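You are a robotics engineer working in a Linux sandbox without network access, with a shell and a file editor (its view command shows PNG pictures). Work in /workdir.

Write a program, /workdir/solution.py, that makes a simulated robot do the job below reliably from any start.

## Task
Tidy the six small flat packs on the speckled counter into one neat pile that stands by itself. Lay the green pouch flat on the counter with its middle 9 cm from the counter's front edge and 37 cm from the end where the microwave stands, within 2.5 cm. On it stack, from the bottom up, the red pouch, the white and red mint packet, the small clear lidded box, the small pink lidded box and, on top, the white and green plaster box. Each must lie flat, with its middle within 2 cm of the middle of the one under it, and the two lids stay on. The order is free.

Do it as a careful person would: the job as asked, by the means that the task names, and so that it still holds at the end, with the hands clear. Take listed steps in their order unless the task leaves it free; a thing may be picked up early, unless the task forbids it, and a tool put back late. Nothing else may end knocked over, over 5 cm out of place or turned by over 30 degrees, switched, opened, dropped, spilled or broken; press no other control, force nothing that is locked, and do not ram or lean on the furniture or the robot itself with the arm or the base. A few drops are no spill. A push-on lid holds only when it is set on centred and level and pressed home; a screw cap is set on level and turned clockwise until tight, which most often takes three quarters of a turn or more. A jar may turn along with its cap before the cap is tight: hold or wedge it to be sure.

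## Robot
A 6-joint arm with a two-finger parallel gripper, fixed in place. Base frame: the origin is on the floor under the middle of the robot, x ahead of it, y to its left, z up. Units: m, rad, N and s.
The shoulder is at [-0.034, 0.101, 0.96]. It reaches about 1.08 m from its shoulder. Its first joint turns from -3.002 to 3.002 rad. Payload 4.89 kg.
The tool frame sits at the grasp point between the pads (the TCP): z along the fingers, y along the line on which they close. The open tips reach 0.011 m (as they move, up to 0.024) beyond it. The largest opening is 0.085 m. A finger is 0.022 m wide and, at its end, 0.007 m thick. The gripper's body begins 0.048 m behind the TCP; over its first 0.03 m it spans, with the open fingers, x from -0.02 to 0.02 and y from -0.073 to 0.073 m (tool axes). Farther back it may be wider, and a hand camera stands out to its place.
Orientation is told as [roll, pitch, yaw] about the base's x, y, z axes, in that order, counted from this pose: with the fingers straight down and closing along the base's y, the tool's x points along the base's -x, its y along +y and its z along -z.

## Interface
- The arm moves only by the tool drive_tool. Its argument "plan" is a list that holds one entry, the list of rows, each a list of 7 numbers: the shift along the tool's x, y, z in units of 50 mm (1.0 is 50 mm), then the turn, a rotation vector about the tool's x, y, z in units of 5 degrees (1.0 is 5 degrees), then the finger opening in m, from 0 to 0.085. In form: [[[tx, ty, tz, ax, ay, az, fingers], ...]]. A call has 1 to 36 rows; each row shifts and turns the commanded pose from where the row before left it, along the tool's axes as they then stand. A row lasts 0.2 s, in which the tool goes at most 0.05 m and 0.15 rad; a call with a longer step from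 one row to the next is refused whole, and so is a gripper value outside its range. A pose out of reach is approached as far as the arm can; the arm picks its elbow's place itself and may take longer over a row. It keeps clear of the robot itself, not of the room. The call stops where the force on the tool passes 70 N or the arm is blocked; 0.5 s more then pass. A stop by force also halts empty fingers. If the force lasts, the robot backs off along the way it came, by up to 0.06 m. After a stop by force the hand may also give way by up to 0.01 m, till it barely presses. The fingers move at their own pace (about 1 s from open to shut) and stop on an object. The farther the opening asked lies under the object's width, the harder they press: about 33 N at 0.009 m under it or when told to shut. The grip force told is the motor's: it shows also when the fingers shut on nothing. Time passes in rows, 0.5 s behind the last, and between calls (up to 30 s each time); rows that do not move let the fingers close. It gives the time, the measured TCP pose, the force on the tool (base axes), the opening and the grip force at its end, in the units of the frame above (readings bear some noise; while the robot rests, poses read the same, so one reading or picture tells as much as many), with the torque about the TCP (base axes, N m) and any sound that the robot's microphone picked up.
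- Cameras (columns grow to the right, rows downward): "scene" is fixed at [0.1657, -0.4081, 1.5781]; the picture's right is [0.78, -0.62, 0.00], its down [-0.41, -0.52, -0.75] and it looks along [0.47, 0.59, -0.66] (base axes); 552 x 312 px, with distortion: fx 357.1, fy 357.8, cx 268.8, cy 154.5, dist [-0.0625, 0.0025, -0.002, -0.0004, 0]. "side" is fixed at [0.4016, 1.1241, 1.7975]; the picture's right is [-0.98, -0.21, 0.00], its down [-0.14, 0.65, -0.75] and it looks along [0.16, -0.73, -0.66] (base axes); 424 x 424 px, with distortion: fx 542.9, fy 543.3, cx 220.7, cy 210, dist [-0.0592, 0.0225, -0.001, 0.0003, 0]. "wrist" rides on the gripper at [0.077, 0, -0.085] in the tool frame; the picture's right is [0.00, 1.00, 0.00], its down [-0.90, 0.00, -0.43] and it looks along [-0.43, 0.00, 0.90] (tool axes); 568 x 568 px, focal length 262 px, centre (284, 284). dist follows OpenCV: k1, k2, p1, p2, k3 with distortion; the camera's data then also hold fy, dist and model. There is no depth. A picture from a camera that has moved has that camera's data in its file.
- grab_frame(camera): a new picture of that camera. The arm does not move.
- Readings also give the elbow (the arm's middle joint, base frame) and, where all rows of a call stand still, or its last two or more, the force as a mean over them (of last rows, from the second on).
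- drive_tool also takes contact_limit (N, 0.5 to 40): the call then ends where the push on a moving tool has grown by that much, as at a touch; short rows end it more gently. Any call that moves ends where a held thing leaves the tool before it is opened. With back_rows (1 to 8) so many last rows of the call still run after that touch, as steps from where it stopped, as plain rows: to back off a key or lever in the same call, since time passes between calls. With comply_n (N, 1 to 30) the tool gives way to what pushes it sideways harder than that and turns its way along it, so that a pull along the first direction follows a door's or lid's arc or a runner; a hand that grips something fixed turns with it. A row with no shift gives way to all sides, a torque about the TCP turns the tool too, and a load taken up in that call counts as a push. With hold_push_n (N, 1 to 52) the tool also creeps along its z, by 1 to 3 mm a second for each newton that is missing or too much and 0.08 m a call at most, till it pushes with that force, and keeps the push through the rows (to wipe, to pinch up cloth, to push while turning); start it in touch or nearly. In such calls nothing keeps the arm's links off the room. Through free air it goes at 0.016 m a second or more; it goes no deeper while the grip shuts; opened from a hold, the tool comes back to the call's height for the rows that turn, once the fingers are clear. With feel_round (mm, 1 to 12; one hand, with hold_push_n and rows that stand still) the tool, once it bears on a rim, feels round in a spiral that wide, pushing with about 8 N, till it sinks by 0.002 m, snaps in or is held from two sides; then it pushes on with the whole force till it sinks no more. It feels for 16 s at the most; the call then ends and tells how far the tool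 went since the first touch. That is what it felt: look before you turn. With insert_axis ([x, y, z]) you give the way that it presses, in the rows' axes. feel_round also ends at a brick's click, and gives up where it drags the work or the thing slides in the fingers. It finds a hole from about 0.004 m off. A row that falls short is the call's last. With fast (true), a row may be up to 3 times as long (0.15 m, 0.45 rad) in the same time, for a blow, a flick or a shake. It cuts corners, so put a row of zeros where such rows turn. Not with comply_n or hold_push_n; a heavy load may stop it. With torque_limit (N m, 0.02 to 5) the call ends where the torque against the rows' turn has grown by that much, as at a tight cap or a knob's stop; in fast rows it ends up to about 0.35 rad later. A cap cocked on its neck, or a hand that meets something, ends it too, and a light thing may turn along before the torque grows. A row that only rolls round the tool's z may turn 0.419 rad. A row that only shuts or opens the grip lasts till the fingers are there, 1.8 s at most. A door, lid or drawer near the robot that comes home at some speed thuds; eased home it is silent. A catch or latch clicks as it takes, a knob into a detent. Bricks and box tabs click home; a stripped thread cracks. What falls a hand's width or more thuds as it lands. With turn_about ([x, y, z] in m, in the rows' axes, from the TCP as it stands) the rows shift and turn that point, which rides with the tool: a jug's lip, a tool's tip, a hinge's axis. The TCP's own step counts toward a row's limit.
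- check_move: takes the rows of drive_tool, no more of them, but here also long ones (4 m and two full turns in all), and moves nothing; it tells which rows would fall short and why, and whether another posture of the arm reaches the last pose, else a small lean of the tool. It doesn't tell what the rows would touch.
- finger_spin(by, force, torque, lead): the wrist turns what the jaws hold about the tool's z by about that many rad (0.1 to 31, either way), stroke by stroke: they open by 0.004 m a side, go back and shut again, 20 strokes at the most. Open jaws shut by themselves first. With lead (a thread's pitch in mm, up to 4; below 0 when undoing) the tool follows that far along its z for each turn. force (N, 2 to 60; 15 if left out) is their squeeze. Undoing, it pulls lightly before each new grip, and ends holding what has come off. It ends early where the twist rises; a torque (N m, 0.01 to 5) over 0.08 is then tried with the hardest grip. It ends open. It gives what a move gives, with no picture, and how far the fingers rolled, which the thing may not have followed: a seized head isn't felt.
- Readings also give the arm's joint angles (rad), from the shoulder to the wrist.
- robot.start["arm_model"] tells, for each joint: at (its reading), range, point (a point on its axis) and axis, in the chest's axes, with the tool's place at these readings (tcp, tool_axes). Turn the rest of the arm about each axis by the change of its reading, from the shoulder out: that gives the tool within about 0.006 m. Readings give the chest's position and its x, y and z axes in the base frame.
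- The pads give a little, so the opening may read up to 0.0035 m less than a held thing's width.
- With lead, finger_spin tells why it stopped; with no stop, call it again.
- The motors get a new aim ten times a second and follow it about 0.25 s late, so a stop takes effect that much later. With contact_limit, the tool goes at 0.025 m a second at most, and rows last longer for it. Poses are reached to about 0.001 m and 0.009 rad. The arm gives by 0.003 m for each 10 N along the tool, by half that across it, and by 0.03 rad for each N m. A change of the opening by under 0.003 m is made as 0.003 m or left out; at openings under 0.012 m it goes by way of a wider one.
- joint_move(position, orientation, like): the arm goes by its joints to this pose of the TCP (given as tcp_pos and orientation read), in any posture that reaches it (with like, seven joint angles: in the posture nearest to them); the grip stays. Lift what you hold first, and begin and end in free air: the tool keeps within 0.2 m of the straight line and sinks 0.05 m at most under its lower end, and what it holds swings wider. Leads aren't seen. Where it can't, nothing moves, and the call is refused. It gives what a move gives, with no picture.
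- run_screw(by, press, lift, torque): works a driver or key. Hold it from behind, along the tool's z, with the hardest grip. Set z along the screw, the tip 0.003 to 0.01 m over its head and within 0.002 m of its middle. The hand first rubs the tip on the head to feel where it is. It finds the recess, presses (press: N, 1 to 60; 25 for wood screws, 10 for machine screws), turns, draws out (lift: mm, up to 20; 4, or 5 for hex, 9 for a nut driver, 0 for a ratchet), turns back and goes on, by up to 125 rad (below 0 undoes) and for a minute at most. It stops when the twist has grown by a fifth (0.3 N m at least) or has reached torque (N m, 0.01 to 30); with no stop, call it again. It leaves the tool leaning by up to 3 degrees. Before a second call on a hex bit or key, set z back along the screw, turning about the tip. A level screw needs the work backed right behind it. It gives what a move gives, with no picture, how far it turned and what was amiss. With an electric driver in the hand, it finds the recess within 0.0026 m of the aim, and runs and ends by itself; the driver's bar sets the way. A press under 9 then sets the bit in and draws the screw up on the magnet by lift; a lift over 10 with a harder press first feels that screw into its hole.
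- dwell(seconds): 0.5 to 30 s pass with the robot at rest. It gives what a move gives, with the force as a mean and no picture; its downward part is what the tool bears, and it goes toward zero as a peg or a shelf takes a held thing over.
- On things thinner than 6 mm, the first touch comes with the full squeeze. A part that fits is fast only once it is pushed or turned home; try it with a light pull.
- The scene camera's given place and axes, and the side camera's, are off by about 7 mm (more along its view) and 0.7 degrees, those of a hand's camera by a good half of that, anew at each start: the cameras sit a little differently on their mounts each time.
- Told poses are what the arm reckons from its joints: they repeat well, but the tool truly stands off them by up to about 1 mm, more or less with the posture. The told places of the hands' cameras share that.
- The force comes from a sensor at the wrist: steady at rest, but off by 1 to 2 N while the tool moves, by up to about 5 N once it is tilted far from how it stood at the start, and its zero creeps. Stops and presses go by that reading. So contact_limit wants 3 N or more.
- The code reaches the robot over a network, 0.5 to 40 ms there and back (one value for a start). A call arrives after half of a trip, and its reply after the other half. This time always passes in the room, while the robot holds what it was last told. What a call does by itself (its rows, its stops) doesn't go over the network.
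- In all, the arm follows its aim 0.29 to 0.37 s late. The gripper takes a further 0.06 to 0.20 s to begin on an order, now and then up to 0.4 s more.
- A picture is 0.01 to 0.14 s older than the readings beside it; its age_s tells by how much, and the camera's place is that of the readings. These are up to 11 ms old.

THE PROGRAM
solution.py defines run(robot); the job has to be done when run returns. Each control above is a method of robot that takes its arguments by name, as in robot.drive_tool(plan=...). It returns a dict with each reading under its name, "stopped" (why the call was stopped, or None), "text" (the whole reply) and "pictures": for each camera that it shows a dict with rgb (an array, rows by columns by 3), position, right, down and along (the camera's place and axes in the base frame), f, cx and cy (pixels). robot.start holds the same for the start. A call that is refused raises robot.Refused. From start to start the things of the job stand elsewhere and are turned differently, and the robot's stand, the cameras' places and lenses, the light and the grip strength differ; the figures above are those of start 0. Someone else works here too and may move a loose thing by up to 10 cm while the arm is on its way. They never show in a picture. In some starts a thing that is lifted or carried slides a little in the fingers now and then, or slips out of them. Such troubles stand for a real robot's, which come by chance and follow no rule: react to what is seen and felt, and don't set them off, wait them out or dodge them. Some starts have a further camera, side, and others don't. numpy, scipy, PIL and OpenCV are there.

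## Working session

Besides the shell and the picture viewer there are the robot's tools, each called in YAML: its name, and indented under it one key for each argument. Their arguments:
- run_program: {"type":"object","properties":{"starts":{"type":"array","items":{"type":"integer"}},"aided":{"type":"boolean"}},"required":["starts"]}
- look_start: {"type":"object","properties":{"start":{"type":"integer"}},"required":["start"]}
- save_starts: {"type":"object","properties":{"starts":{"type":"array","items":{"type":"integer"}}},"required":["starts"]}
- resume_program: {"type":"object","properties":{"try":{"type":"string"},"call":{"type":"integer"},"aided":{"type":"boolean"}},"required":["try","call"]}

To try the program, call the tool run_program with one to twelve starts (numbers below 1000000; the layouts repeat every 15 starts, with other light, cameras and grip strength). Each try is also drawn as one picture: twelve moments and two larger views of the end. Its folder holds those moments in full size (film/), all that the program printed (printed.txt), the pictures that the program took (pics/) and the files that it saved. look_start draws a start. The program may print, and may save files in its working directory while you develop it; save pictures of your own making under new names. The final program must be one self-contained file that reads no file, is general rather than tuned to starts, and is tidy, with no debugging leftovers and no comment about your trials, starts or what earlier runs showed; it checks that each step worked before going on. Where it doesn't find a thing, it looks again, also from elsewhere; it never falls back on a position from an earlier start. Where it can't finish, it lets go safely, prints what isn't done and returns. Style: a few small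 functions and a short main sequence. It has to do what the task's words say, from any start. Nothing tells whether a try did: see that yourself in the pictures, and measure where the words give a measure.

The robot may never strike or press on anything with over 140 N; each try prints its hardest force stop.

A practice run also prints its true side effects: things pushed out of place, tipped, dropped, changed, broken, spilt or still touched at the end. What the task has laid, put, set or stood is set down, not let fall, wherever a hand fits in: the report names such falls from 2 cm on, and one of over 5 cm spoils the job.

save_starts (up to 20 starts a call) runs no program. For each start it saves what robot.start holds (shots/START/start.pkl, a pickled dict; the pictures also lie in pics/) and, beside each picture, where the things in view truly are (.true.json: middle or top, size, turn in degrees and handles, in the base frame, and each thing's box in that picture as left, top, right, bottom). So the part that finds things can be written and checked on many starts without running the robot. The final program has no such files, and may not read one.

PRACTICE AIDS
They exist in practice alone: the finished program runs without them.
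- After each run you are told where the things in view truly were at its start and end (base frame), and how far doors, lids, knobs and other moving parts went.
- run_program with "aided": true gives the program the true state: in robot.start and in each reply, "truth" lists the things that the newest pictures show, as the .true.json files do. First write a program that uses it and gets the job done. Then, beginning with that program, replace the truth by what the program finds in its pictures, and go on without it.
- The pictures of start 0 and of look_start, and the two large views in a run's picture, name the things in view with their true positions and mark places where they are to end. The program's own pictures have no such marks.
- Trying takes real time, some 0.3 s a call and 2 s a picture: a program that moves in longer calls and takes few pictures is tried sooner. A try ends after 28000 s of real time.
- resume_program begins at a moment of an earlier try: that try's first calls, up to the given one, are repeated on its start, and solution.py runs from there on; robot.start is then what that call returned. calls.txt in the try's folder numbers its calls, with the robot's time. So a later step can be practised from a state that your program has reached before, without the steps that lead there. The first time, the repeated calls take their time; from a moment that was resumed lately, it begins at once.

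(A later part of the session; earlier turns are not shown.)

run_program:
  starts: [0,3,4,8]
  aided: true

```text
start 0: the program ran to its end; ended at 918 s after 464 calls; force stops 0; side effects: pouch1 doesn't lie flat; picture: runs/014_start0/film.png
truly, at the start (base frame, m): kelp pouch middle [0.661, 0.512, 0.853], turned 180.0 degrees; chilli pouch middle [0.653, 0.357, 0.853], turned 180.0 degrees; mint packet middle [0.596, 0.11, 0.854], turned 90.0 degrees; food box middle [0.62, -0.07, 0.864], turned 180.0 degrees; food box middle [0.62, -0.2, 0.861], turned 180.0 degrees; food box lid middle [0.62, -0.07, 0.882], turned 180.0 degrees; plaster box middle [0.741, 0.013, 0.859], turned 45.0 degrees; food box lid middle [0.62, -0.2, 0.876], turned 180.0 degrees; microwave door middle [0.746, 0.386, 1.001], turned to 0.0 degrees (shut 0.0, open 100.0)
truly, at the end (base frame, m): kelp pouch middle [0.629, 0.537, 0.858], turned -90.0 degrees; chilli pouch middle [0.653, 0.463, 0.853], turned -180.0 degrees; mint packet middle [0.596, 0.11, 0.854], turned 90.0 degrees; food box middle [0.62, -0.07, 0.864], turned 180.0 degrees; food box middle [0.62, -0.2, 0.861], turned 180.0 degrees; food box lid middle [0.62, -0.07, 0.882], turned 180.0 degrees; plaster box middle [0.741, 0.013, 0.859], turned 45.0 degrees; food box lid middle [0.62, -0.2, 0.876], turned 180.0 degrees; microwave time dial middle [0.721, 0.141, 1.007], turned to -0.0 degrees (shut 0.0, open 330.0); microwave stop button middle [0.73, 0.163, 0.899], slid to -0.0 (shut 0.0, open 0.002); microwave door middle [0.746, 0.386, 1.001], turned to 0.0 degrees (shut 0.0, open 100.0); microwave start button middle [0.73, 0.119, 0.899], slid to -0.0 (shut 0.0, open 0.002); counter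 second drawer middle [0.745, 0.15, 0.724], slid to 0.0 (shut 0.0, open 0.37); microwave turntable middle [0.927, 0.377, 0.898], turned to 0.0 degrees (shut 0.0, open 90.0); air fryer temperature dial middle [0.816, -0.095, 1.08], turned to 0.0 degrees (shut 0.0, open 270.0); counter first drawer middle [0.745, 0.45, 0.724], slid to 0.0 (shut 0.0, open 0.37)
truly, parts that move: microwave door turns from 0 (shut) to 100 (open) degrees: 0 at the start, 0 to 0 on the way, 0 at the end; microwave time dial turns from 0 (shut) to 330 (open) degrees: -0 at the start, -0 to -0 on the way, -0 at the end; microwave stop button slides from 0 (shut) to 2 (open) mm: -0 at the start, -0 to -0 on the way, -0 at the end; microwave turntable turns from 0 (shut) to 90 (open) degrees: 0 at the start, 0 to 0 on the way, 0 at the end; counter first drawer slides from 0 (shut) to 370 (open) mm: 0 at the start, 0 to 0 on the way, 0 at the end; microwave start button slides from 0 (shut) to 2 (open) mm: -0 at the start, -0 to -0 on the way, -0 at the end; kimchi fridge dial turns from 0 (shut) to 90 (open) degrees: 0 at the start, 0 to 0 on the way, 0 at the end; counter second drawer slides from 0 (shut) to 370 (open) mm: 0 at the start, 0 to 0 on the way, 0 at the end
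Looking again: TEST DROP green pouch 0.06
Looking again: there is no way to take the green pouch
Looking again: there is no way to take the green pouch
Looking again: there is no way to take the green pouch
Looking again: there is no way to take the green pouch
Looking again: there is no way to take the green pouch
Looking again: there is no way to take the green pouch
Looking again: there is no way to take the green pouch
Looking again: there is no way to take the green pouch
Looking again: there is no way to take the green pouch
Looking again: there is no way to take the green pouch
Looking again: there is no way to take the green pouch
Looking again: there is no way to take the green pouch
Looking again: there is no way to take the green pouch
Looking again: there is no way to take the green pouch
Looking again: there is no way to take the green pouch
Looking again: there is no way to take the green pouch
Looking again: there is no way to take the green pouch
Looking again: there is no way to take the green pouch
Looking again: there is no way to take the green pouch
Looking again: there is no way to take the green pouch
Looking again: there is no way to take the green pouch
Looking again: there is no way to take the green pouch
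Looking again: there is no way to take the green pouch
Looking again: there is no way to take the green pouch
Looking again: there is no way to take the green pouch
Not done. Still to be stacked: green pouch, red pouch, mint packet, clear box, pink box, plaster box

start 3: the program ran to its end; ended at 989 s after 623 calls; force stops 0; side effects: none; picture: runs/014_start3/film.png
truly, at the start (base frame, m): kelp pouch middle [0.659, 0.459, 0.853], turned 180.0 degrees; kitchen counter top [0.638, -0.65, 0.85], turned -90.0 degrees; chilli pouch middle [0.636, 0.323, 0.853], turned 180.0 degrees; mint packet middle [0.597, -0.025, 0.854], turned 90.0 degrees; food box middle [0.62, -0.12, 0.864], turned 180.0 degrees; food box middle [0.62, -0.25, 0.861], turned 180.0 degrees; food box lid middle [0.62, -0.12, 0.882], turned 180.0 degrees; plaster box middle [0.742, -0.1, 0.859], turned 35.0 degrees; food box lid middle [0.62, -0.25, 0.876], turned 180.0 degrees; microwave door middle [0.746, 0.336, 1.001], turned to 0.0 degrees (shut 0.0, open 100.0)
truly, at the end (base frame, m): kelp pouch middle [0.631, 0.181, 0.853], turned -90.0 degrees; kitchen counter top [0.638, -0.65, 0.85], turned -90.0 degrees; chilli pouch middle [0.629, 0.18, 0.86], turned -90.0 degrees; mint packet middle [0.628, 0.181, 0.868], turned 90.0 degrees; food box middle [0.63, 0.18, 0.886], turned -179.0 degrees; food box middle [0.625, 0.148, 0.919], turned 179.0 degrees; food box lid middle [0.63, 0.18, 0.904], turned -179.0 degrees; plaster box middle [0.742, -0.1, 0.859], turned 35.0 degrees; food box lid middle [0.625, 0.148, 0.934], turned 179.0 degrees; microwave time dial middle [0.721, 0.091, 1.007], turned to -0.0 degrees (shut 0.0, open 330.0); microwave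 stop button middle [0.73, 0.113, 0.899], slid to -0.0 (shut 0.0, open 0.002); microwave door middle [0.746, 0.336, 1.001], turned to 0.0 degrees (shut 0.0, open 100.0); microwave start button middle [0.73, 0.069, 0.899], slid to -0.0 (shut 0.0, open 0.002); counter second drawer middle [0.745, 0.1, 0.724], slid to 0.0 (shut 0.0, open 0.37); microwave turntable middle [0.927, 0.327, 0.898], turned to 0.0 degrees (shut 0.0, open 90.0); air fryer temperature dial middle [0.816, -0.145, 1.08], turned to 0.0 degrees (shut 0.0, open 270.0)
truly, parts that move: microwave door turns from 0 (shut) to 100 (open) degrees: 0 at the start, 0 to 0 on the way, 0 at the end; microwave time dial turns from 0 (shut) to 330 (open) degrees: -0 at the start, -0 to -0 on the way, -0 at the end; microwave stop button slides from 0 (shut) to 2 (open) mm: -0 at the start, -0 to -0 on the way, -0 at the end; microwave turntable turns from 0 (shut) to 90 (open) degrees: 0 at the start, 0 to 0 on the way, 0 at the end; counter first drawer slides from 0 (shut) to 370 (open) mm: 0 at the start, 0 to 0 on the way, 0 at the end; microwave start button slides from 0 (shut) to 2 (open) mm: -0 at the start, -0 to -0 on the way, -0 at the end; kimchi fridge dial turns from 0 (shut) to 90 (open) degrees: 0 at the start, 0 to 0 on the way, 0 at the end; counter second drawer slides from 0 (shut) to 370 (open) mm: 0 at the start, 0 to 0 on the way, 0 at the end
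Looking again: TEST DROP green pouch 0.01
Looking again: TEST DROP red pouch 0.025
Looking again: TEST DROP mint packet -0.015
Looking again: TEST DROP clear box -0.02
Looking again: TEST DROP pink box -0.025
Looking again: there is no way to take the pink box
Looking again: there is no way to take the pink box
Looking again: there is no way to take the pink box
Looking again: there is no way to take the pink box
Looking again: there is no way to take the pink box
Looking again: there is no way to take the pink box
Looking again: there is no way to take the pink box
Looking again: there is no way to take the pink box
Looking again: there is no way to take the pink box
Looking again: there is no way to take the pink box
Looking again: there is no way to take the pink box
Looking again: there is no way to take the pink box
Looking again: there is no way to take the pink box
Looking again: there is no way to take the pink box
Looking again: there is no way to take the pink box
Looking again: there is no way to take the pink box
Looking again: there is no way to take the pink box
Looking again: there is no way to take the pink box
Looking again: there is no way to take the pink box
Not done. Still to be stacked: pink box, plaster box

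start 4: the program ran to its end; ended at 1044 s after 570 calls; force stops 0; side effects: pouch2 doesn't lie flat; picture: runs/014_start4/film.png
truly, at the start (base frame, m): kelp pouch middle [0.705, 0.549, 0.853], turned 180.0 degrees; kitchen counter top [0.738, -0.6, 0.85], turned -90.0 degrees; chilli pouch middle [0.718, 0.402, 0.853], turned 180.0 degrees; mint packet middle [0.684, 0.11, 0.854], turned 90.0 degrees; food box middle [0.72, -0.07, 0.864], turned 180.0 degrees; food box middle [0.72, -0.2, 0.861], turned 180.0 degrees; food box lid middle [0.72, -0.07, 0.882], turned 180.0 degrees; plaster box middle [0.851, -0.012, 0.859], turned -107.0 degrees; food box lid middle [0.72, -0.2, 0.876], turned 180.0 degrees; air fryer temperature dial middle [0.916, -0.095, 1.08], turned to 0.0 degrees (shut 0.0, open 270.0); microwave time dial middle [0.821, 0.141, 1.007], turned to -0.0 degrees (shut 0.0, open 330.0); air fryer timer dial middle [0.916, -0.185, 1.08], turned to 0.0 degrees (shut 0.0, open 270.0); microwave start button middle [0.83, 0.119, 0.899], slid to -0.0 (shut 0.0, open 0.002); microwave stop button middle [0.83, 0.163, 0.899], slid to -0.0 (shut 0.0, open 0.002); toaster cancel button middle [0.703, -0.355, 0.888], slid to -0.0 (shut 0.0, open 0.002); toaster lever middle [0.809, -0.385, 0.976], slid to -0.0 (shut 0.0, open 0.076)
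truly, at the end (base frame, m): kelp pouch middle [0.744, 0.286, 0.853], turned -80.0 degrees; kitchen counter top [0.738, -0.6, 0.85], turned -90.0 degrees; chilli pouch middle [0.73, 0.348, 0.858], turned -80.0 degrees; mint packet middle [0.684, 0.11, 0.854], turned 90.0 degrees; food box middle [0.72, -0.07, 0.864], turned 180.0 degrees; food box middle [0.72, -0.2, 0.861], turned 180.0 degrees; food box lid middle [0.72, -0.07, 0.882], turned 180.0 degrees; plaster box middle [0.851, -0.012, 0.859], turned -107.0 degrees; food box lid middle [0.72, -0.2, 0.876], turned 180.0 degrees; microwave door middle [0.846, 0.386, 1.001], turned to 0.0 degrees (shut 0.0, open 100.0); microwave stop button middle [0.83, 0.163, 0.899], slid to -0.0 (shut 0.0, open 0.002); microwave time dial middle [0.821, 0.141, 1.007], turned to -0.0 degrees (shut 0.0, open 330.0); counter first drawer middle [0.845, 0.45, 0.724], slid to 0.0 (shut 0.0, open 0.37); microwave turntable middle [1.027, 0.377, 0.898], turned to 0.0 degrees (shut 0.0, open 90.0); counter second drawer middle [0.845, 0.15, 0.724], slid to 0.0 (shut 0.0, open 0.37)
truly, parts that move: air fryer temperature dial turns from 0 (shut) to 270 (open) degrees: 0 at the start, 0 to 0 on the way, 0 at the end; microwave time dial turns from 0 (shut) to 330 (open) degrees: -0 at the start, -0 to -0 on the way, -0 at the end; air fryer timer dial turns from 0 (shut) to 270 (open) degrees: 0 at the start, 0 to 0 on the way, 0 at the end; microwave start button slides from 0 (shut) to 2 (open) mm: -0 at the start, -0 to -0 on the way, -0 at the end; microwave stop button slides from 0 (shut) to 2 (open) mm: -0 at the start, -0 to -0 on the way, -0 at the end; toaster cancel button slides from 0 (shut) to 2 (open) mm: -0 at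 the start, -0 to -0 on the way, -0 at the end; toaster lever slides from 0 (shut) to 76 (open) mm: -0 at the start, -0 to -0 on the way, -0 at the end; air fryer basket slides from 0 (shut) to 195 (open) mm: 0 at the start, 0 to 0 on the way, 0 at the end
Looking again: TEST DROP green pouch -0.045
Looking again: TEST DROP red pouch 0.065
Looking again: the red pouch is no longer where it was
Looking again: the red pouch is no longer where it was
Looking again: the red pouch is no longer where it was
Looking again: the red pouch is no longer where it was
Looking again: the red pouch is no longer where it was
Looking again: the red pouch is no longer where it was
Looking again: the red pouch is no longer where it was
Looking again: the red pouch is no longer where it was
Looking again: the red pouch is no longer where it was
Looking again: the red pouch is no longer where it was
Looking again: the red pouch is no longer where it was
Looking again: the red pouch is no longer where it was
Looking again: the red pouch is no longer where it was
Looking again: the red pouch is no longer where it was
Looking again: the red pouch is no longer where it was
Looking again: the red pouch is no longer where it was
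Looking again: the red pouch is no longer where it was
Looking again: the red pouch is no longer where it was
Looking again: the red pouch is no longer where it was
Looking again: the red pouch is no longer where it was
Looking again: the red pouch is no longer where it was
Looking again: the red pouch is no longer where it was
Looking again: the red pouch is no longer where it was
Looking again: the red pouch is no longer where it was
Looking again: a move ended early (out of reach)
Not done. Still to be stacked: green pouch, red pouch, mint packet, clear box, pink box, plaster box

start 8: the program ran to its end; ended at 911 s after 483 calls; force stops 0; side effects: none; picture: runs/014_start8/film.png
truly, at the start (base frame, m): kelp pouch middle [0.707, 0.547, 0.853], turned -180.0 degrees; kitchen counter top [0.688, -0.6, 0.85], turned -90.0 degrees; chilli pouch middle [0.675, 0.395, 0.853], turned -180.0 degrees; mint packet middle [0.649, 0.061, 0.854], turned 90.0 degrees; food box middle [0.67, -0.07, 0.864], turned -180.0 degrees; food box middle [0.67, -0.2, 0.861], turned -180.0 degrees; food box lid middle [0.67, -0.07, 0.882], turned -180.0 degrees; plaster box middle [0.828, -0.009, 0.859], turned 79.0 degrees; food box lid middle [0.67, -0.2, 0.876], turned -180.0 degrees; toaster cancel button middle [0.653, -0.355, 0.888], slid to -0.0 (shut 0.0, open 0.002); toaster lever middle [0.759, -0.385, 0.976], slid to -0.0 (shut 0.0, open 0.076); toaster middle [0.79, -0.385, 0.945], turned -90.0 degrees; air fryer timer dial middle [0.866, -0.185, 1.08], turned to 0.0 degrees (shut 0.0, open 270.0); plate middle [0.698, -0.56, 0.861], turned 90.0 degrees; air fryer temperature dial middle [0.866, -0.095, 1.08], turned to 0.0 degrees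 (shut 0.0, open 270.0)
truly, at the end (base frame, m): kelp pouch middle [0.678, 0.559, 0.857], turned -82.0 degrees; chilli pouch middle [0.689, 0.476, 0.853], turned -171.0 degrees; mint packet middle [0.649, 0.061, 0.854], turned 90.0 degrees; food box middle [0.67, -0.07, 0.864], turned -180.0 degrees; food box lid middle [0.67, -0.07, 0.882], turned -180.0 degrees; plaster box middle [0.828, -0.009, 0.859], turned 79.0 degrees; food box lid middle [0.67, -0.2, 0.876], turned -180.0 degrees; microwave time dial middle [0.771, 0.142, 1.007], turned to -0.0 degrees (shut 0.0, open 330.0); microwave stop button middle [0.78, 0.164, 0.899], slid to -0.0 (shut 0.0, open 0.002); microwave door middle [0.796, 0.386, 1.001], turned to 0.0 degrees (shut 0.0, open 100.0); microwave start button middle [0.78, 0.12, 0.899], slid to -0.0 (shut 0.0, open 0.002); counter second drawer middle [0.795, 0.15, 0.724], slid to 0.0 (shut 0.0, open 0.37); microwave turntable middle [0.976, 0.378, 0.898], turned to 0.0 degrees (shut 0.0, open 90.0); air fryer temperature dial middle [0.866, -0.095, 1.08], turned to 0.0 degrees (shut 0.0, open 270.0); counter first drawer middle [0.795, 0.45, 0.724], slid to 0.0 (shut 0.0, open 0.37)
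truly, parts that move: toaster cancel button slides from 0 (shut) to 2 (open) mm: -0 at the start, -0 to -0 on the way, -0 at the end; toaster lever slides from 0 (shut) to 76 (open) mm: -0 at the start, -0 to -0 on the way, -0 at the end; air fryer timer dial turns from 0 (shut) to 270 (open) degrees: 0 at the start, 0 to 0 on the way, 0 at the end; air fryer temperature dial turns from 0 (shut) to 270 (open) degrees: 0 at the start, 0 to 0 on the way, 0 at the end; toaster browning dial turns from 0 (shut) to 250 (open) degrees: 100 at the start, 100 to 100 on the way, 100 at the end; air fryer basket slides from 0 (shut) to 195 (open) mm: 0 at the start, 0 to 0 on the way, 0 at the end; microwave time dial turns from 0 (shut) to 330 (open) degrees: -0 at the start, -0 to -0 on the way, -0 at the end; microwave start button slides from 0 (shut) to 2 (open) mm: -0 at the start, -0 to -0 on the way, -0 at the end
Looking again: TEST DROP green pouch 0.08
Looking again: there is no way to take the green pouch
Looking again: there is no way to take the green pouch
Looking again: there is no way to take the green pouch
Looking again: there is no way to take the green pouch
Looking again: there is no way to take the green pouch
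Looking again: there is no way to take the green pouch
Looking again: there is no way to take the green pouch
Looking again: there is no way to take the green pouch
Looking again: there is no way to take the green pouch
Looking again: there is no way to take the green pouch
Looking again: there is no way to take the green pouch
Looking again: there is no way to take the green pouch
Looking again: there is no way to take the green pouch
Looking again: there is no way to take the green pouch
Looking again: there is no way to take the green pouch
Looking again: there is no way to take the green pouch
Looking again: there is no way to take the green pouch
Looking again: there is no way to take the green pouch
Looking again: there is no way to take the green pouch
Looking again: there is no way to take the green pouch
Looking again: there is no way to take the green pouch
Looking again: there is no way to take the green pouch
Looking again: there is no way to take the green pouch
Looking again: there is no way to take the green pouch
Looking again: there is no way to take the green pouch
Not done. Still to be stacked: green pouch, red pouch, mint packet, clear box, pink box, plaster box
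```

```bash
cd /workdir; for s in 0 8 4; do echo == $s; sed -n '/TEST DROP/,$p' runs/014_start$s/log.txt | grep -v "^ *[0-9.]* closer" | head -$([ $s = 4 ] && echo 62 || echo 22) | cut -c1-150; done; echo == 3;  sed -n '/TEST DROP/,$p' runs/014_start3/log.txt | grep  "pouch  \|packet  \|box  \|!!\|set down" | head -30 | cut -c1-150
```

```text
== 0
 124.8 !! Looking again: TEST DROP green pouch 0.06
 141.0 stock 4 
          green pouch  [ 0.088 -0.181  0.007  2.   ] [0.78, 0.77] err -2 0 0 2 TILT 9.0
 141.0 plan green pouch Slide [  0.0755  -0.1545   0.0852 -60.      10.    ] 0.05499999999999999 [-0.03   0.06  -0.007  0.     0.   ]
 154.7 plan green pouch Slide [ 0.0781 -0.1719  0.0852 60.     10.    ] 0.05499999999999999 [ 0.     0.06  -0.007  0.     0.   ]
 177.6 slid
 194.4 stock 4 
          green pouch  [ 0.09  -0.121  0.     2.   ] [0.77, 0.76] err 2 0 -7 2 TILT 9.0 BAD 
          red pouch    [  0.112  -0.207   0.    -89.   ] [0.55] err -1 -25 0 1 BAD
 194.4 plan green pouch Slide [  0.0799  -0.0937   0.0782 -60.      10.    ] 0.05499999999999999 [0.   0.03 0.   0.   0.  ]
 209.2 plan green pouch Slide [ 0.0776 -0.117   0.0782  0.     10.    ] 0.05499999999999999 [0.   0.03 0.   0.   0.  ]
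 225.0    stopped stopped in row 2: the held thing left the tool; the commanded pose is  [ 0.078  -0.087   0.0772 -0.     10.    ] [-0.2, 0.9, 0.1]
 225.0 slid
 242.1 stock 4 
          green pouch  [ 0.091 -0.091  0.     2.   ] [0.76] err 2 1 -6 2 TILT 9.0 BAD 
          red pouch    [  0.113  -0.179   0.    -89.   ] [0.63] err -1 -23 0 0 BAD
 242.1 plan green pouch Slide [  0.081   -0.0637   0.0782 -60.      10.    ] 0.05499999999999999 [0.   0.03 0.   0.   0.  ]
 256.5 plan green pouch Slide [ 0.0786 -0.089   0.0782  0.     10.    ] 0.05499999999999999 [0.   0.03 0.   0.   0.  ]
 271.5 slid
 288.7 stock 4 
          green pouch  [ 0.091 -0.061  0.     2.   ] [0.76] err 1 1 -5 2 TILT 7.0 BAD 
          red pouch    [  0.113  -0.143   0.    -89.   ] [0.77] err -1 -7 0 1 BAD
== 8
 129.8 !! Looking again: TEST DROP green pouch 0.08
 145.8 stock 4 
          green pouch  [ 0.085 -0.125  0.007 -1.   ] [0.68, 0.67] err -3 -0 3 1 TILT 6.0
 145.8 plan green pouch Slide [ 0.073  -0.107   0.0887  0.     10.    ] 0.02 [ 0.     0.06  -0.007  0.     0.   ]
 158.5 plan green pouch Slide [ 0.0718 -0.105   0.0887  0.     10.    ] 0.02 [ 0.     0.06  -0.007  0.     0.   ]
 180.0 slid
 196.5 stock 4 
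          green pouch  [ 0.089 -0.102  0.     8.   ] [0.66, 0.64] err 1 1 -4 1 TILT 6.0 
          red pouch    [  0.101  -0.191   0.    -81.   ] [0.75] err 0 -7 1 0 BAD
 196.5 plan green pouch Slide [ 0.0776 -0.102   0.0782  0.     10.    ] 0.05499999999999999 [0.   0.03 0.   0.   0.  ]
 210.8 plan green pouch Slide [ 0.0776 -0.102   0.0782  0.     10.    ] 0.05499999999999999 [0.   0.03 0.   0.   0.  ]
 223.5 slid
 239.7 stock 4 
          green pouch  [ 0.089 -0.071  0.     8.   ] [0.65] err 1 1 -3 0 TILT 6.0 
          red pouch    [  0.1    -0.163   0.    -81.   ] [0.79] err 0 -8 1 0 BAD
 239.7 plan green pouch Slide [ 0.0776 -0.071   0.0782  0.     10.    ] 0.05499999999999999 [0.   0.03 0.   0.   0.  ]
 253.4 plan green pouch Slide [ 0.0776 -0.071   0.0782  0.     10.    ] 0.05499999999999999 [0.   0.03 0.   0.   0.  ]
 265.6 slid
 282.3 stock 4 
          green pouch  [ 0.089 -0.039  0.     9.   ] [0.58] err 0 3 -3 1 TILT 6.0 
          red pouch    [  0.1   -0.13   0.   -81.  ] [0.82] err 0 -5 1 0 BAD
 282.3 !! Looking again: there is no way to take the green pouch
== 4
  92.1 !! Looking again: TEST DROP green pouch -0.045
 108.3 stock 4 
          green pouch  [ 0.066 -0.242  0.007 -1.   ] [0.76, 0.77] err -1 -1 0 -1
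 108.3 plan green pouch Carry [ 0.0599 -0.2419  0.0833 -1.      5.    ] 0.085 0.075
 120.0 plan green pouch Carry [ 0.0599 -0.2419  0.0833 -1.      5.    ] 0.085 0.075
 131.0 gripped 0.0679 4.5 [-1.2, 0.1, -0.4]
 146.6 set down True [ 0.   0.8 -0.1] [-0.8, 0.2, 2.4] 0.0679
 167.3 stock 4
 167.3 plan red pouch Carry [  0.078   -0.1919   0.0763 -90.       5.    ] 0.085 0.075
 182.1 plan red pouch Carry [  0.08    -0.1909   0.0763 -90.       5.    ] 0.085 0.075
 193.2    stopped stopped in row 1: the held thing left the tool; the commanded pose is  [  0.0798  -0.1959   0.0189 -90.       5.    ] [-1.0, 0.1, 1.
 197.2 gripped 0.0675 4.2 [-0.6, 0.0, 0.3]
 209.6 !! Looking again: TEST DROP red pouch 0.065
 225.0 stock 4 
          red pouch    [ 0.085 -0.306  0.007  0.   ] [0.73, 0.91] err -3 0 2 1 TILT 6.0
 225.0 plan red pouch Slide [ 0.0716 -0.2881  0.0887  0.     10.    ] 0.02 [ 0.     0.06  -0.007  0.     0.   ]
 236.8 plan red pouch Slide [ 0.0703 -0.2881  0.0887  0.     10.    ] 0.02 [ 0.     0.06  -0.007  0.     0.   ]
 258.0 slid
 274.1 stock 4 
          green pouch  [ 0.104 -0.352  0.     9.   ] [0.63] err 0 -7 0 -1 BAD 
          red pouch    [ 0.091 -0.282  0.    10.   ] [0.94, 0.91] err 2 1 -5 -0 TILT 6.0 BAD
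 274.1 plan red pouch Slide [  0.082   -0.2545   0.0782 -60.      10.    ] 0.05499999999999999 [-0.03  0.03  0.    0.    0.  ]
 288.7 plan red pouch Slide [ 0.0776 -0.278   0.0782  0.     10.    ] 0.05499999999999999 [0.   0.03 0.   0.   0.  ]
 304.6 slid
 320.6 stock 4 
          green pouch  [ 0.102 -0.327  0.007  9.   ] [0.62, 0.63] err -3 -13 7 -1 BAD 
          red pouch    [ 0.089 -0.278  0.    10.   ] None err -2 -26 -5 -0 TILT 6.0 BAD
 320.6 plan red pouch Slide [  0.0787  -0.2508   0.0782 -60.      10.    ] 0.05499999999999999 [0.   0.09 0.   0.   0.  ]
 333.5 !! Looking again: the red pouch is no longer where it was
 350.2 stock 4 
          green pouch  [ 0.102 -0.326  0.007  9.   ] [0.62, 0.62] err -3 -12 7 -1 BAD 
          red pouch    [ 0.089 -0.278  0.    10.   ] None err -2 -26 -5 -0 TILT 6.0 BAD
 350.2 plan red pouch Slide [  0.0786  -0.2508   0.0782 -60.      10.    ] 0.05499999999999999 [0.   0.09 0.   0.   0.  ]
 363.3 !! Looking again: the red pouch is no longer where it was
 379.8 stock 4 
          green pouch  [ 0.102 -0.326  0.007 10.   ] [0.62, 0.63] err -3 -12 7 -0 BAD 
          red pouch    [ 0.089 -0.278  0.    10.   ] None err -2 -26 -5 -0 TILT 6.0 BAD
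 379.8 plan red pouch Slide [  0.0786  -0.2508   0.0782 -60.      10.    ] 0.05499999999999999 [0.   0.09 0.   0.   0.  ]
 392.9 !! Looking again: the red pouch is no longer where it was
 409.4 stock 4 
          green pouch  [ 0.102 -0.326  0.007 10.   ] [0.62, 0.63] err -3 -12 7 -0 BAD 
          red pouch    [ 0.089 -0.278  0.    10.   ] None err -2 -26 -5 -0 TILT 6.0 BAD
 409.4 plan red pouch Slide [  0.0786  -0.2508   0.0782 -60.      10.    ] 0.05499999999999999 [0.   0.09 0.   0.   0.  ]
 422.2 !! Looking again: the red pouch is no longer where it was
 438.7 stock 4 
          green pouch  [ 0.102 -0.326  0.007 10.   ] [0.62, 0.63] err -3 -12 7 -0 BAD 
          red pouch    [ 0.089 -0.278  0.    10.   ] None err -2 -26 -5 -0 TILT 6.0 BAD
 438.7 plan red pouch Slide [  0.0786  -0.2508   0.0782 -60.      10.    ] 0.05499999999999999 [0.   0.09 0.   0.   0.  ]
 451.6 !! Looking again: the red pouch is no longer where it was
 468.2 stock 4 
          green pouch  [ 0.102 -0.326  0.007  9.   ] [0.62, 0.63] err -3 -12 7 -1 BAD 
          red pouch    [ 0.089 -0.278  0.    10.   ] None err -2 -26 -5 -0 TILT 6.0 BAD
 468.2 plan red pouch Slide [  0.0786  -0.2508   0.0782 -60.      10.    ] 0.05499999999999999 [0.   0.09 0.   0.   0.  ]
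 480.6 !! Looking again: the red pouch is no longer where it was
 497.3 stock 4 
          green pouch  [ 0.102 -0.326  0.007  9.   ] [0.62, 0.63] err -3 -12 7 -1 BAD 
          red pouch    [ 0.089 -0.278  0.    10.   ] None err -2 -26 -5 -0 TILT 6.0 BAD
 497.3 plan red pouch Slide [  0.0786  -0.2508   0.0782 -60.      10.    ] 0.05499999999999999 [0.   0.09 0.   0.   0.  ]
 509.9 !! Looking again: the red pouch is no longer where it was
 526.3 stock 4 
          green pouch  [ 0.102 -0.326  0.007 10.   ] [0.62, 0.62] err -3 -12 7 -0 BAD 
          red pouch    [ 0.089 -0.278  0.    10.   ] None err -2 -26 -5 -0 TILT 6.0 BAD
== 3
 131.4 !! Looking again: TEST DROP green pouch 0.01
          green pouch  [ 0.091 -0.218  0.007  0.   ] [0.79, 0.79] err -0 0 1 0
 187.4 set down True [-0.2 -0.1  1. ] [1.2, 0.7, 4.2] 0.0683
 247.7 !! Looking again: TEST DROP red pouch 0.025
          red pouch    [ 0.09  -0.344  0.007  0.   ] [0.11, 0.96] err -1 0 1 0
 305.0 set down True [-0.4 -0.7 -0.9] [0.1, 0.3, 3.9] 0.0675
          red pouch    [ 0.089 -0.37   0.007  0.   ] [0.11, 0.95] err -1 1 1 0
          red pouch    [ 0.089 -0.37   0.007  0.   ] [0.12, 0.95] err -1 1 1 0 
          mint packet  [ 0.058 -0.546  0.    -1.   ] [1.0] err 1 0 0 -1
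 403.1 !! Looking again: TEST DROP mint packet -0.015
          mint packet  [ 0.085 -0.384  0.014  1.   ] [0.01, 0.93] err 1 0 0 -1
 452.9 set down True [-0.2 -0.2 -0.7] [-0.3, 0.8, 2.4] 0.0601
          mint packet  [ 0.089 -0.371  0.014  1.   ] [0.01, 0.92] err -0 -1 0 1
 507.7 !! Looking again: TEST DROP clear box -0.02
          clear box    [ 0.086 -0.384  0.022 -2.   ] [0.25, 0.61] err -1 7 0 -2 BAD
 558.6 set down True [ 0.4 -0.4 -1.7] [-0.8, 0.5, 3.9] 0.078
          clear box    [ 0.09  -0.371  0.022  1.   ] [0.23, 0.6] err -1 0 0 0
 614.3 !! Looking again: TEST DROP pink box -0.025
          pink box     [ 0.087 -0.403  0.058  0.   ] [0.31, 0.97] err 1 0 0 1
 629.7 !! Looking again: there is no way to take the pink box
          pink box     [ 0.087 -0.403  0.058  0.   ] [0.31, 0.97] err 1 0 0 1
 649.6 !! Looking again: there is no way to take the pink box
          pink box     [ 0.087 -0.403  0.058  0.   ] [0.31, 0.97] err 1 0 0 1
 669.5 !! Looking again: there is no way to take the pink box
          pink box     [ 0.087 -0.403  0.058  0.   ] [0.32, 0.97] err 1 0 0 1
 689.3 !! Looking again: there is no way to take the pink box
          pink box     [ 0.087 -0.403  0.058  0.   ] [0.31, 0.97] err 1 0 0 1
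 708.9 !! Looking again: there is no way to take the pink box
          pink box     [ 0.087 -0.403  0.058  0.   ] [0.32, 0.97] err 1 0 0 1
 728.5 !! Looking again: there is no way to take the pink box
```

```bash
cd /workdir && ls && ls dev src runs && cat src/p1_core.py
```

```text
dev
dump.py
pics
runs
shots
solution.py
src
start0
v
dev:
build.sh
c0.npy
cal0.py
data.py
drop.py
e1.py
e2.py
e3.py
h.py
hand.py
lib0.py
m1.py
m2.py
mkdrop.py
mounts.pkl
ov.py
ov2.py
plantest.py
sheet.py
t1.py
t10.py
t11.py
t12.py
t13.py
t14.py
t15.py
t16.py
t17.py
t18.py
t19.py
t2.py
t20.py
t3.py
t4.py
t5.py
t6.py
t7.py
t8.py
t9.py
trace.py

runs:
002_start0
003_start0
004_start13
005_start1
006_start4
007_start1
008_start4
009_start1
010_start4
011_start0
011_start2
011_start3
011_start4
011_start5
011_start6
012_start10
012_start11
012_start12
012_start13
012_start14
012_start16
012_start7
012_start8
012_start9
013_start0
013_start10
013_start4
013_start7
014_start0
014_start3
014_start4
014_start8

src:
p1_core.py
p2_vision.py
p3_plan.py
p4_main.py
"""Stack the six flat packs on the counter.

Lengths are in metres and angles in degrees. Once the counter is found, all places are in its
frame: the origin is the top's front corner at the microwave end, x runs into the counter, y along
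it towards that end, z up.

A spot is where a pack lies: [x, y, z of its underside, direction of its long side].
A stance is a pose of the hand: [x, y, z of the TCP, heading, lean]. The fingers lean from the
vertical towards the heading, and the line on which they close is always level.
"""
from collections import namedtuple
from itertools import combinations, dropwhile, islice, product

import cv2
import numpy as np
from scipy.optimize import least_squares
from scipy.spatial.transform import Rotation
from scipy.stats import siegelslopes


class Pack(namedtuple("Pack", "name length width height squeeze bar colour marks", defaults=(None, None))):
    """A pack's outer size, how far under its width the fingers close, and what it looks like.

    A match counts if its score is over the bar. The colour is the chroma by which the pack differs
    from the counter. A white pack bears it only in its printed marks: (from and to along its
    length, width, strength).
    """

    @property
    def half(self):
        return np.array([self.length, self.width, self.height]) / 2

    @property
    def goal(self):
        return np.r_[PILE, sum(pack.height for pack in PACKS[:PACKS.index(self)]), 0]


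GREEN = Pack("green pouch", 0.110, 0.075, 0.007, 0.009, 0.25, (-0.18, -0.28))
RED = Pack("red pouch", 0.110, 0.075, 0.007, 0.009, 0.25, (0.74, -0.35))
MINT = Pack("mint packet", 0.100, 0.060, 0.008, 0.005, 0.2, (0.28, -0.08),
            ((0.034, 0.05, 0.06, 0.9), (0.009, 0.028, 0.05, 0.6), (-0.02, -0.002, 0.022, 0.5)))
CLEAR = Pack("clear box", 0.093, 0.078, 0.036, 0.005, 0.45)
PINK = Pack("pink box", 0.083, 0.073, 0.030, 0.005, 0.25, (0.42, 0.4))
PLASTER = Pack("plaster box", 0.075, 0.060, 0.018, 0.005, 0.12, (-0.08, -0.025),
               ((-0.0375, -0.03, 0.06, 1), (0.007, 0.02, 0.05, 0.6)))
PACKS = (GREEN, RED, MINT, CLEAR, PINK, PLASTER)

PILE = np.array([0.09, -0.37])
WORKTOP = (0, 0.33, -0.95, 0)  # the x and y range in which there is room for packs
OPEN = 0.085
MARGIN = 0.005

# What is built in around the work place, as x, y and z ranges in the counter's frame.
KITCHEN = np.array([
    [0.194, 0.532, -0.517, -0.025, 0.012, 0.290],  # microwave
    [0.149, 0.194, -0.382, -0.366, 0.060, 0.245],  # its handle
    [0.164, 0.194, -0.484, -0.434, 0.132, 0.182],  # its dial
    [0.188, 0.194, -0.500, -0.418, 0.038, 0.060],  # its buttons
    [0.280, 0.562, -0.870, -0.610, 0.012, 0.320],  # air fryer
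    [0.212, 0.282, -0.760, -0.720, 0.058, 0.148],  # its handle
    [0.262, 0.282, -0.805, -0.675, 0.210, 0.250],  # its dials
    [0.060, 0.337, -1.070, -0.900, 0.000, 0.190],  # toaster
    [0.037, 0.072, -1.040, -0.945, 0.020, 0.180],  # its controls
    [-0.02, 0.612, 0.0300, 0.6000, -0.85, 0.025],  # chest fridge
    [0.292, 0.612, -1.500, 0.0000, 0.550, 1.200],  # wall cupboards
])
FIXTURES = np.c_[(KITCHEN[:, ::2] + KITCHEN[:, 1::2]) / 2, np.diff(KITCHEN)[:, ::2] / 2,
                 np.zeros(len(KITCHEN))]
COUNTER = np.array([0.3, -1.0, -0.405, 0.3, 1.0, 0.4, 0.0])

# Stances for the camera: to calibrate it, and to look for the packs (further rounds if one is missing).
CALIBRATION = [[0.04, -0.15, 0.14, -70, 10], [0.04, -0.25, 0.14, 70, 10], [0.06, -0.15, 0.2, 0, 25],
               [0.06, -0.37, 0.2, 0, 25], [0.08, -0.6, 0.22, 0, 0]]
LOOKOUTS = [[[0.06, y, 0.2, 0, lean] for y, lean in ((-0.76, 25), (-0.58, 25), (-0.15, 25), (-0.37, 10))],
            [[0.08, y, 0.14, 0, 40] for y in (-0.25, -0.48, -0.66, -0.82)],
            [[0.05, y, 0.17, heading, 25] for y, heading in ((-0.8, 30), (-0.62, -30), (-0.47, 30), (-0.27, -30), (-0.1, 0))]]


class Setback(Exception):
    """A step did not work; the job goes on from a new look."""


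# ---------------------------------------------------------------- geometry

def wrap(angle):
    """The same axis direction, between -90 and 90."""
    return (angle + 90) % 180 - 90


def turned(angle):
    """The matrix (or matrices) of a turn about the vertical."""
    return Rotation.from_rotvec(np.multiply.outer(angle, [0.0, 0.0, 1.0]), degrees=True).as_matrix()


def tool_axes(stance):
    angles = np.stack([-stance[..., 4], stance[..., 3]], -1)
    return Rotation.from_euler("yz", angles, degrees=True).as_matrix() * [-1, 1, -1]


def finger_reach(opening):
    return np.interp(opening, [0, 0.04, 0.06, 0.075, OPEN], [0.0238, 0.0224, 0.0187, 0.0144, 0.011])


def tips_at(point, heading, lean, opening):
    """The stance with the fingertips over the point and their lowest edge at its height."""
    reach, tilt = finger_reach(opening), np.radians(lean)
    offset = [-(reach - 0.005) * np.sin(tilt), 0, reach * np.cos(tilt) + 0.011 * np.sin(tilt)]
    return np.r_[point + turned(heading) @ offset, heading, lean]


def backed_off(stance, rise):
    """The stance drawn back along the fingers until it is higher by rise."""
    along = tool_axes(stance)[:, 2]
    return stance + np.r_[along * rise / along[2], 0, 0]


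def shifted(place, x=0.0, y=0.0, z=0.0):
    return place + np.r_[x, y, z, np.zeros(len(place) - 3)]


def between(stops, step=0.01, turn=5.0):
    """Stances or spots in small steps along the straight legs that join the stops."""
    steps = [stops[0]]
    for a, b in zip(stops, stops[1:]):
        count = max(np.linalg.norm((b - a)[:3]) / step, np.linalg.norm((b - a)[3:]) / turn, 1)
        steps += list(np.linspace(a, b, int(np.ceil(count)) + 1)[1:])
    return np.array(steps)


def around(spot, reach):
    """The area (x from, x to, y from, y to) within reach of the spot."""
    return np.repeat(spot[:2], 2) + [-reach, reach] * 2


def overlapping(pack, spot, spots, reach=-0.004):
    """Those of the other packs that lie over or under this one, or within reach of it."""
    def outline(p, s, extra):
        return tuple(1000 * s[:2]), tuple(2000 * (p.half[:2] + extra)), s[3]

    own = outline(pack, spot, reach)
    return {p: s for p, s in spots.items()
            if p.name != pack.name and cv2.rotatedRectangleIntersection(own, outline(p, s, 0))[0]}


def hand_balls(stances, opening):
    """Balls [x, y, z, radius] that cover the fingers, the gripper's body and its camera."""
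    reach, half = finger_reach(opening), opening / 2
    balls = [(0, 0, -back, 0.054) for back in (0.125, 0.15, 0.175, 0.2)]
    balls += [(0.04 * np.cos(a), 0.04 * np.sin(a), -0.085, 0.015) for a in np.radians(range(0, 360, 20))]
    for side in (-1, 1):
        for x in (-1, 1):
            balls += [(0.007 * x, side * (half + 0.0035), reach - back, 0.004) for back in (0.004, 0.011)]
            balls += [(0.005 * x, side * (half + 0.007), reach - back, 0.008) for back in (0.02, 0.03)]
        balls += [(0, side * (0.8 * half + 0.011), reach - 0.048, 0.017),
                  (0, side * (0.7 * half + 0.026), -0.05, 0.019),
                  (0, side * (0.3 * half + 0.042), -0.072, 0.019),
                  (0.078, side * 0.008, -0.1, 0.019)]
    balls = np.array(balls)
    centres = stances[:, None, :3] + balls[:, :3] @ tool_axes(stances).transpose(0, 2, 1)
    return np.dstack([centres, np.tile(balls[:, 3], (len(stances), 1))])


def wrist_balls(stances, shoulder):
    """Balls that cover the three wrist joints, or None if the arm cannot take a stance well."""
    along = tool_axes(stances)[:, :, 2]
    third = stances[:, :3] - 0.242 * along
    out = third - shoulder
    swing = np.arctan2(out[:, 1], out[:, 0]) - np.arcsin(0.134 / np.hypot(out[:, 0], out[:, 1]))
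    across = np.stack([-np.sin(swing), np.cos(swing), 0 * swing], -1)
    link = np.cross(along, across)
    link /= np.linalg.norm(link, axis=1, keepdims=True)
    second = third - 0.1 * link
    first = second - 0.127 * across
    if np.linalg.norm(first - shoulder, axis=1).max() > 0.805 or abs((along * across).sum(1)).max() > 0.6:
        return None
    centres = np.stack([third, third - 0.02 * along, (second + third) / 2, second - 0.02 * link,
                        (first + second) / 2, first - 0.025 * across], 1)
    return np.dstack([centres, np.full(centres.shape[:2], 0.05)])


def pack_balls(pack, spots):
    """Points (balls without a radius) along the upper and lower rim of a pack."""
    rim = [p for t in np.linspace(-1, 1, 9) for p in ((t, -1), (t, 1), (-1, t), (1, t))]
    points = np.array([(u, v, w) for u, v in rim for w in (0.4, 2)]) * pack.half
    points = spots[:, None, :3] + points @ turned(spots[:, 3]).transpose(0, 2, 1)
    return np.dstack([points, np.zeros(points.shape[:2])])


def obstacles(spots, but=None):
    """Boxes [middle, half size, direction]. What may be set down on is lowered by the margin."""
    packs = [np.r_[shifted(s, z=p.height / 2 - MARGIN)[:3], p.half + [0.003, 0.003, 0], s[3]]
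             for p, s in spots.items() if p != but]
    return np.vstack([FIXTURES, COUNTER, *packs])


def gap(balls, boxes):
    """The least distance between any of the balls and any of the boxes."""
    balls = balls.reshape(-1, 4)
    local = (balls[:, :3] - boxes[:, None, :3]) @ turned(boxes[:, 6])
    outside = np.maximum(abs(local) - boxes[:, None, 3:6], 0)
    return (np.linalg.norm(outside, axis=-1) - balls[:, 3]).min()


# ---------------------------------------------------------------- the arm

class Arm:
    """Moves the hand from stance to stance in the counter's frame."""

    def __init__(self, robot):
        self.robot = robot
        self.origin, self.bearing = np.zeros(3), 0.0
        self.mount = np.zeros(6)  # the wrist camera's shift and turn from its told place
        self.tint = np.zeros(2)  # the counter's chroma in that camera
        self.opening = OPEN
        self.reading = robot.start
        self.aim = self.measured_axes()

    def local(self, point):
        return (np.asarray(point) - self.origin) @ turned(self.bearing)

    def measured_axes(self):
        return Rotation.from_euler("xyz", self.reading["orientation"]).as_matrix() * [-1, 1, -1]

    @property
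    def stance(self):
        axes = turned(-self.bearing) @ self.aim
        heading = np.arctan2(-axes[0, 1], axes[1, 1])
        lean = np.arctan2(-axes[2, 0], -axes[2, 2])
        return np.r_[self.local(self.reading["tcp_pos"]), np.degrees([heading, lean])]

    @property
    def shoulder(self):
        start = self.robot.start
        return self.local(np.add(start["chest position"], start["arm_model"]["point"][0]))

    def clearance(self, stops, opening, boxes):
        stances = between(stops)
        wrist = wrist_balls(stances, self.shoulder)
        return -1 if wrist is None else gap(np.hstack([hand_balls(stances, opening), wrist]), boxes)

    def drive(self, rows, **options):
        for first in range(0, len(rows), 36):
            self.reading = self.robot.drive_tool(plan=[rows[first:first + 36]], **options)
            if self.reading["stopped"]:
                break

    def move(self, target, step=0.03, touch=None):
        """Go straight to the stance. With touch (N), stop at a contact; tells whether it arrived."""
        stances = between([self.stance, target], step, 6.0)
        axes = [turned(-self.bearing) @ self.aim, *tool_axes(stances[1:])]
        rows = [np.r_[(q - p)[:3] @ a / 0.05, Rotation.from_matrix(a.T @ b).as_rotvec(degrees=True) / 5,
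                      self.opening].tolist()
                for p, q, a, b in zip(stances, stances[1:], axes, axes[1:])]
        self.drive(rows, **({"contact_limit": touch} if touch else {}))
        self.aim = turned(self.bearing) @ axes[-1]
        askew = Rotation.from_matrix(self.aim.T @ self.measured_axes()).magnitude() > 0.025
        if askew:
            self.aim = self.measured_axes()
        return not (self.reading["stopped"] or askew or np.linalg.norm((self.stance - target)[:3]) > 0.01)

    def go(self, *stops, **options):
        for stop in stops:
            if not self.move(stop, **options):
                raise Setback(f"a move ended early ({self.reading['stopped'] or 'out of reach'})")

    def set_fingers(self, opening):
        self.opening = float(opening)
        self.drive([[0.0] * 6 + [self.opening]])

    def pause(self):
        self.set_fingers(self.opening)

    def weigh(self):
        """The upward force on the hand at rest."""
        self.pause()
        return self.reading["force"][2]

    def holds(self, span):
        return self.reading["grip_width"] < span + 0.003 and self.reading["grip_force"] > 1.5
```

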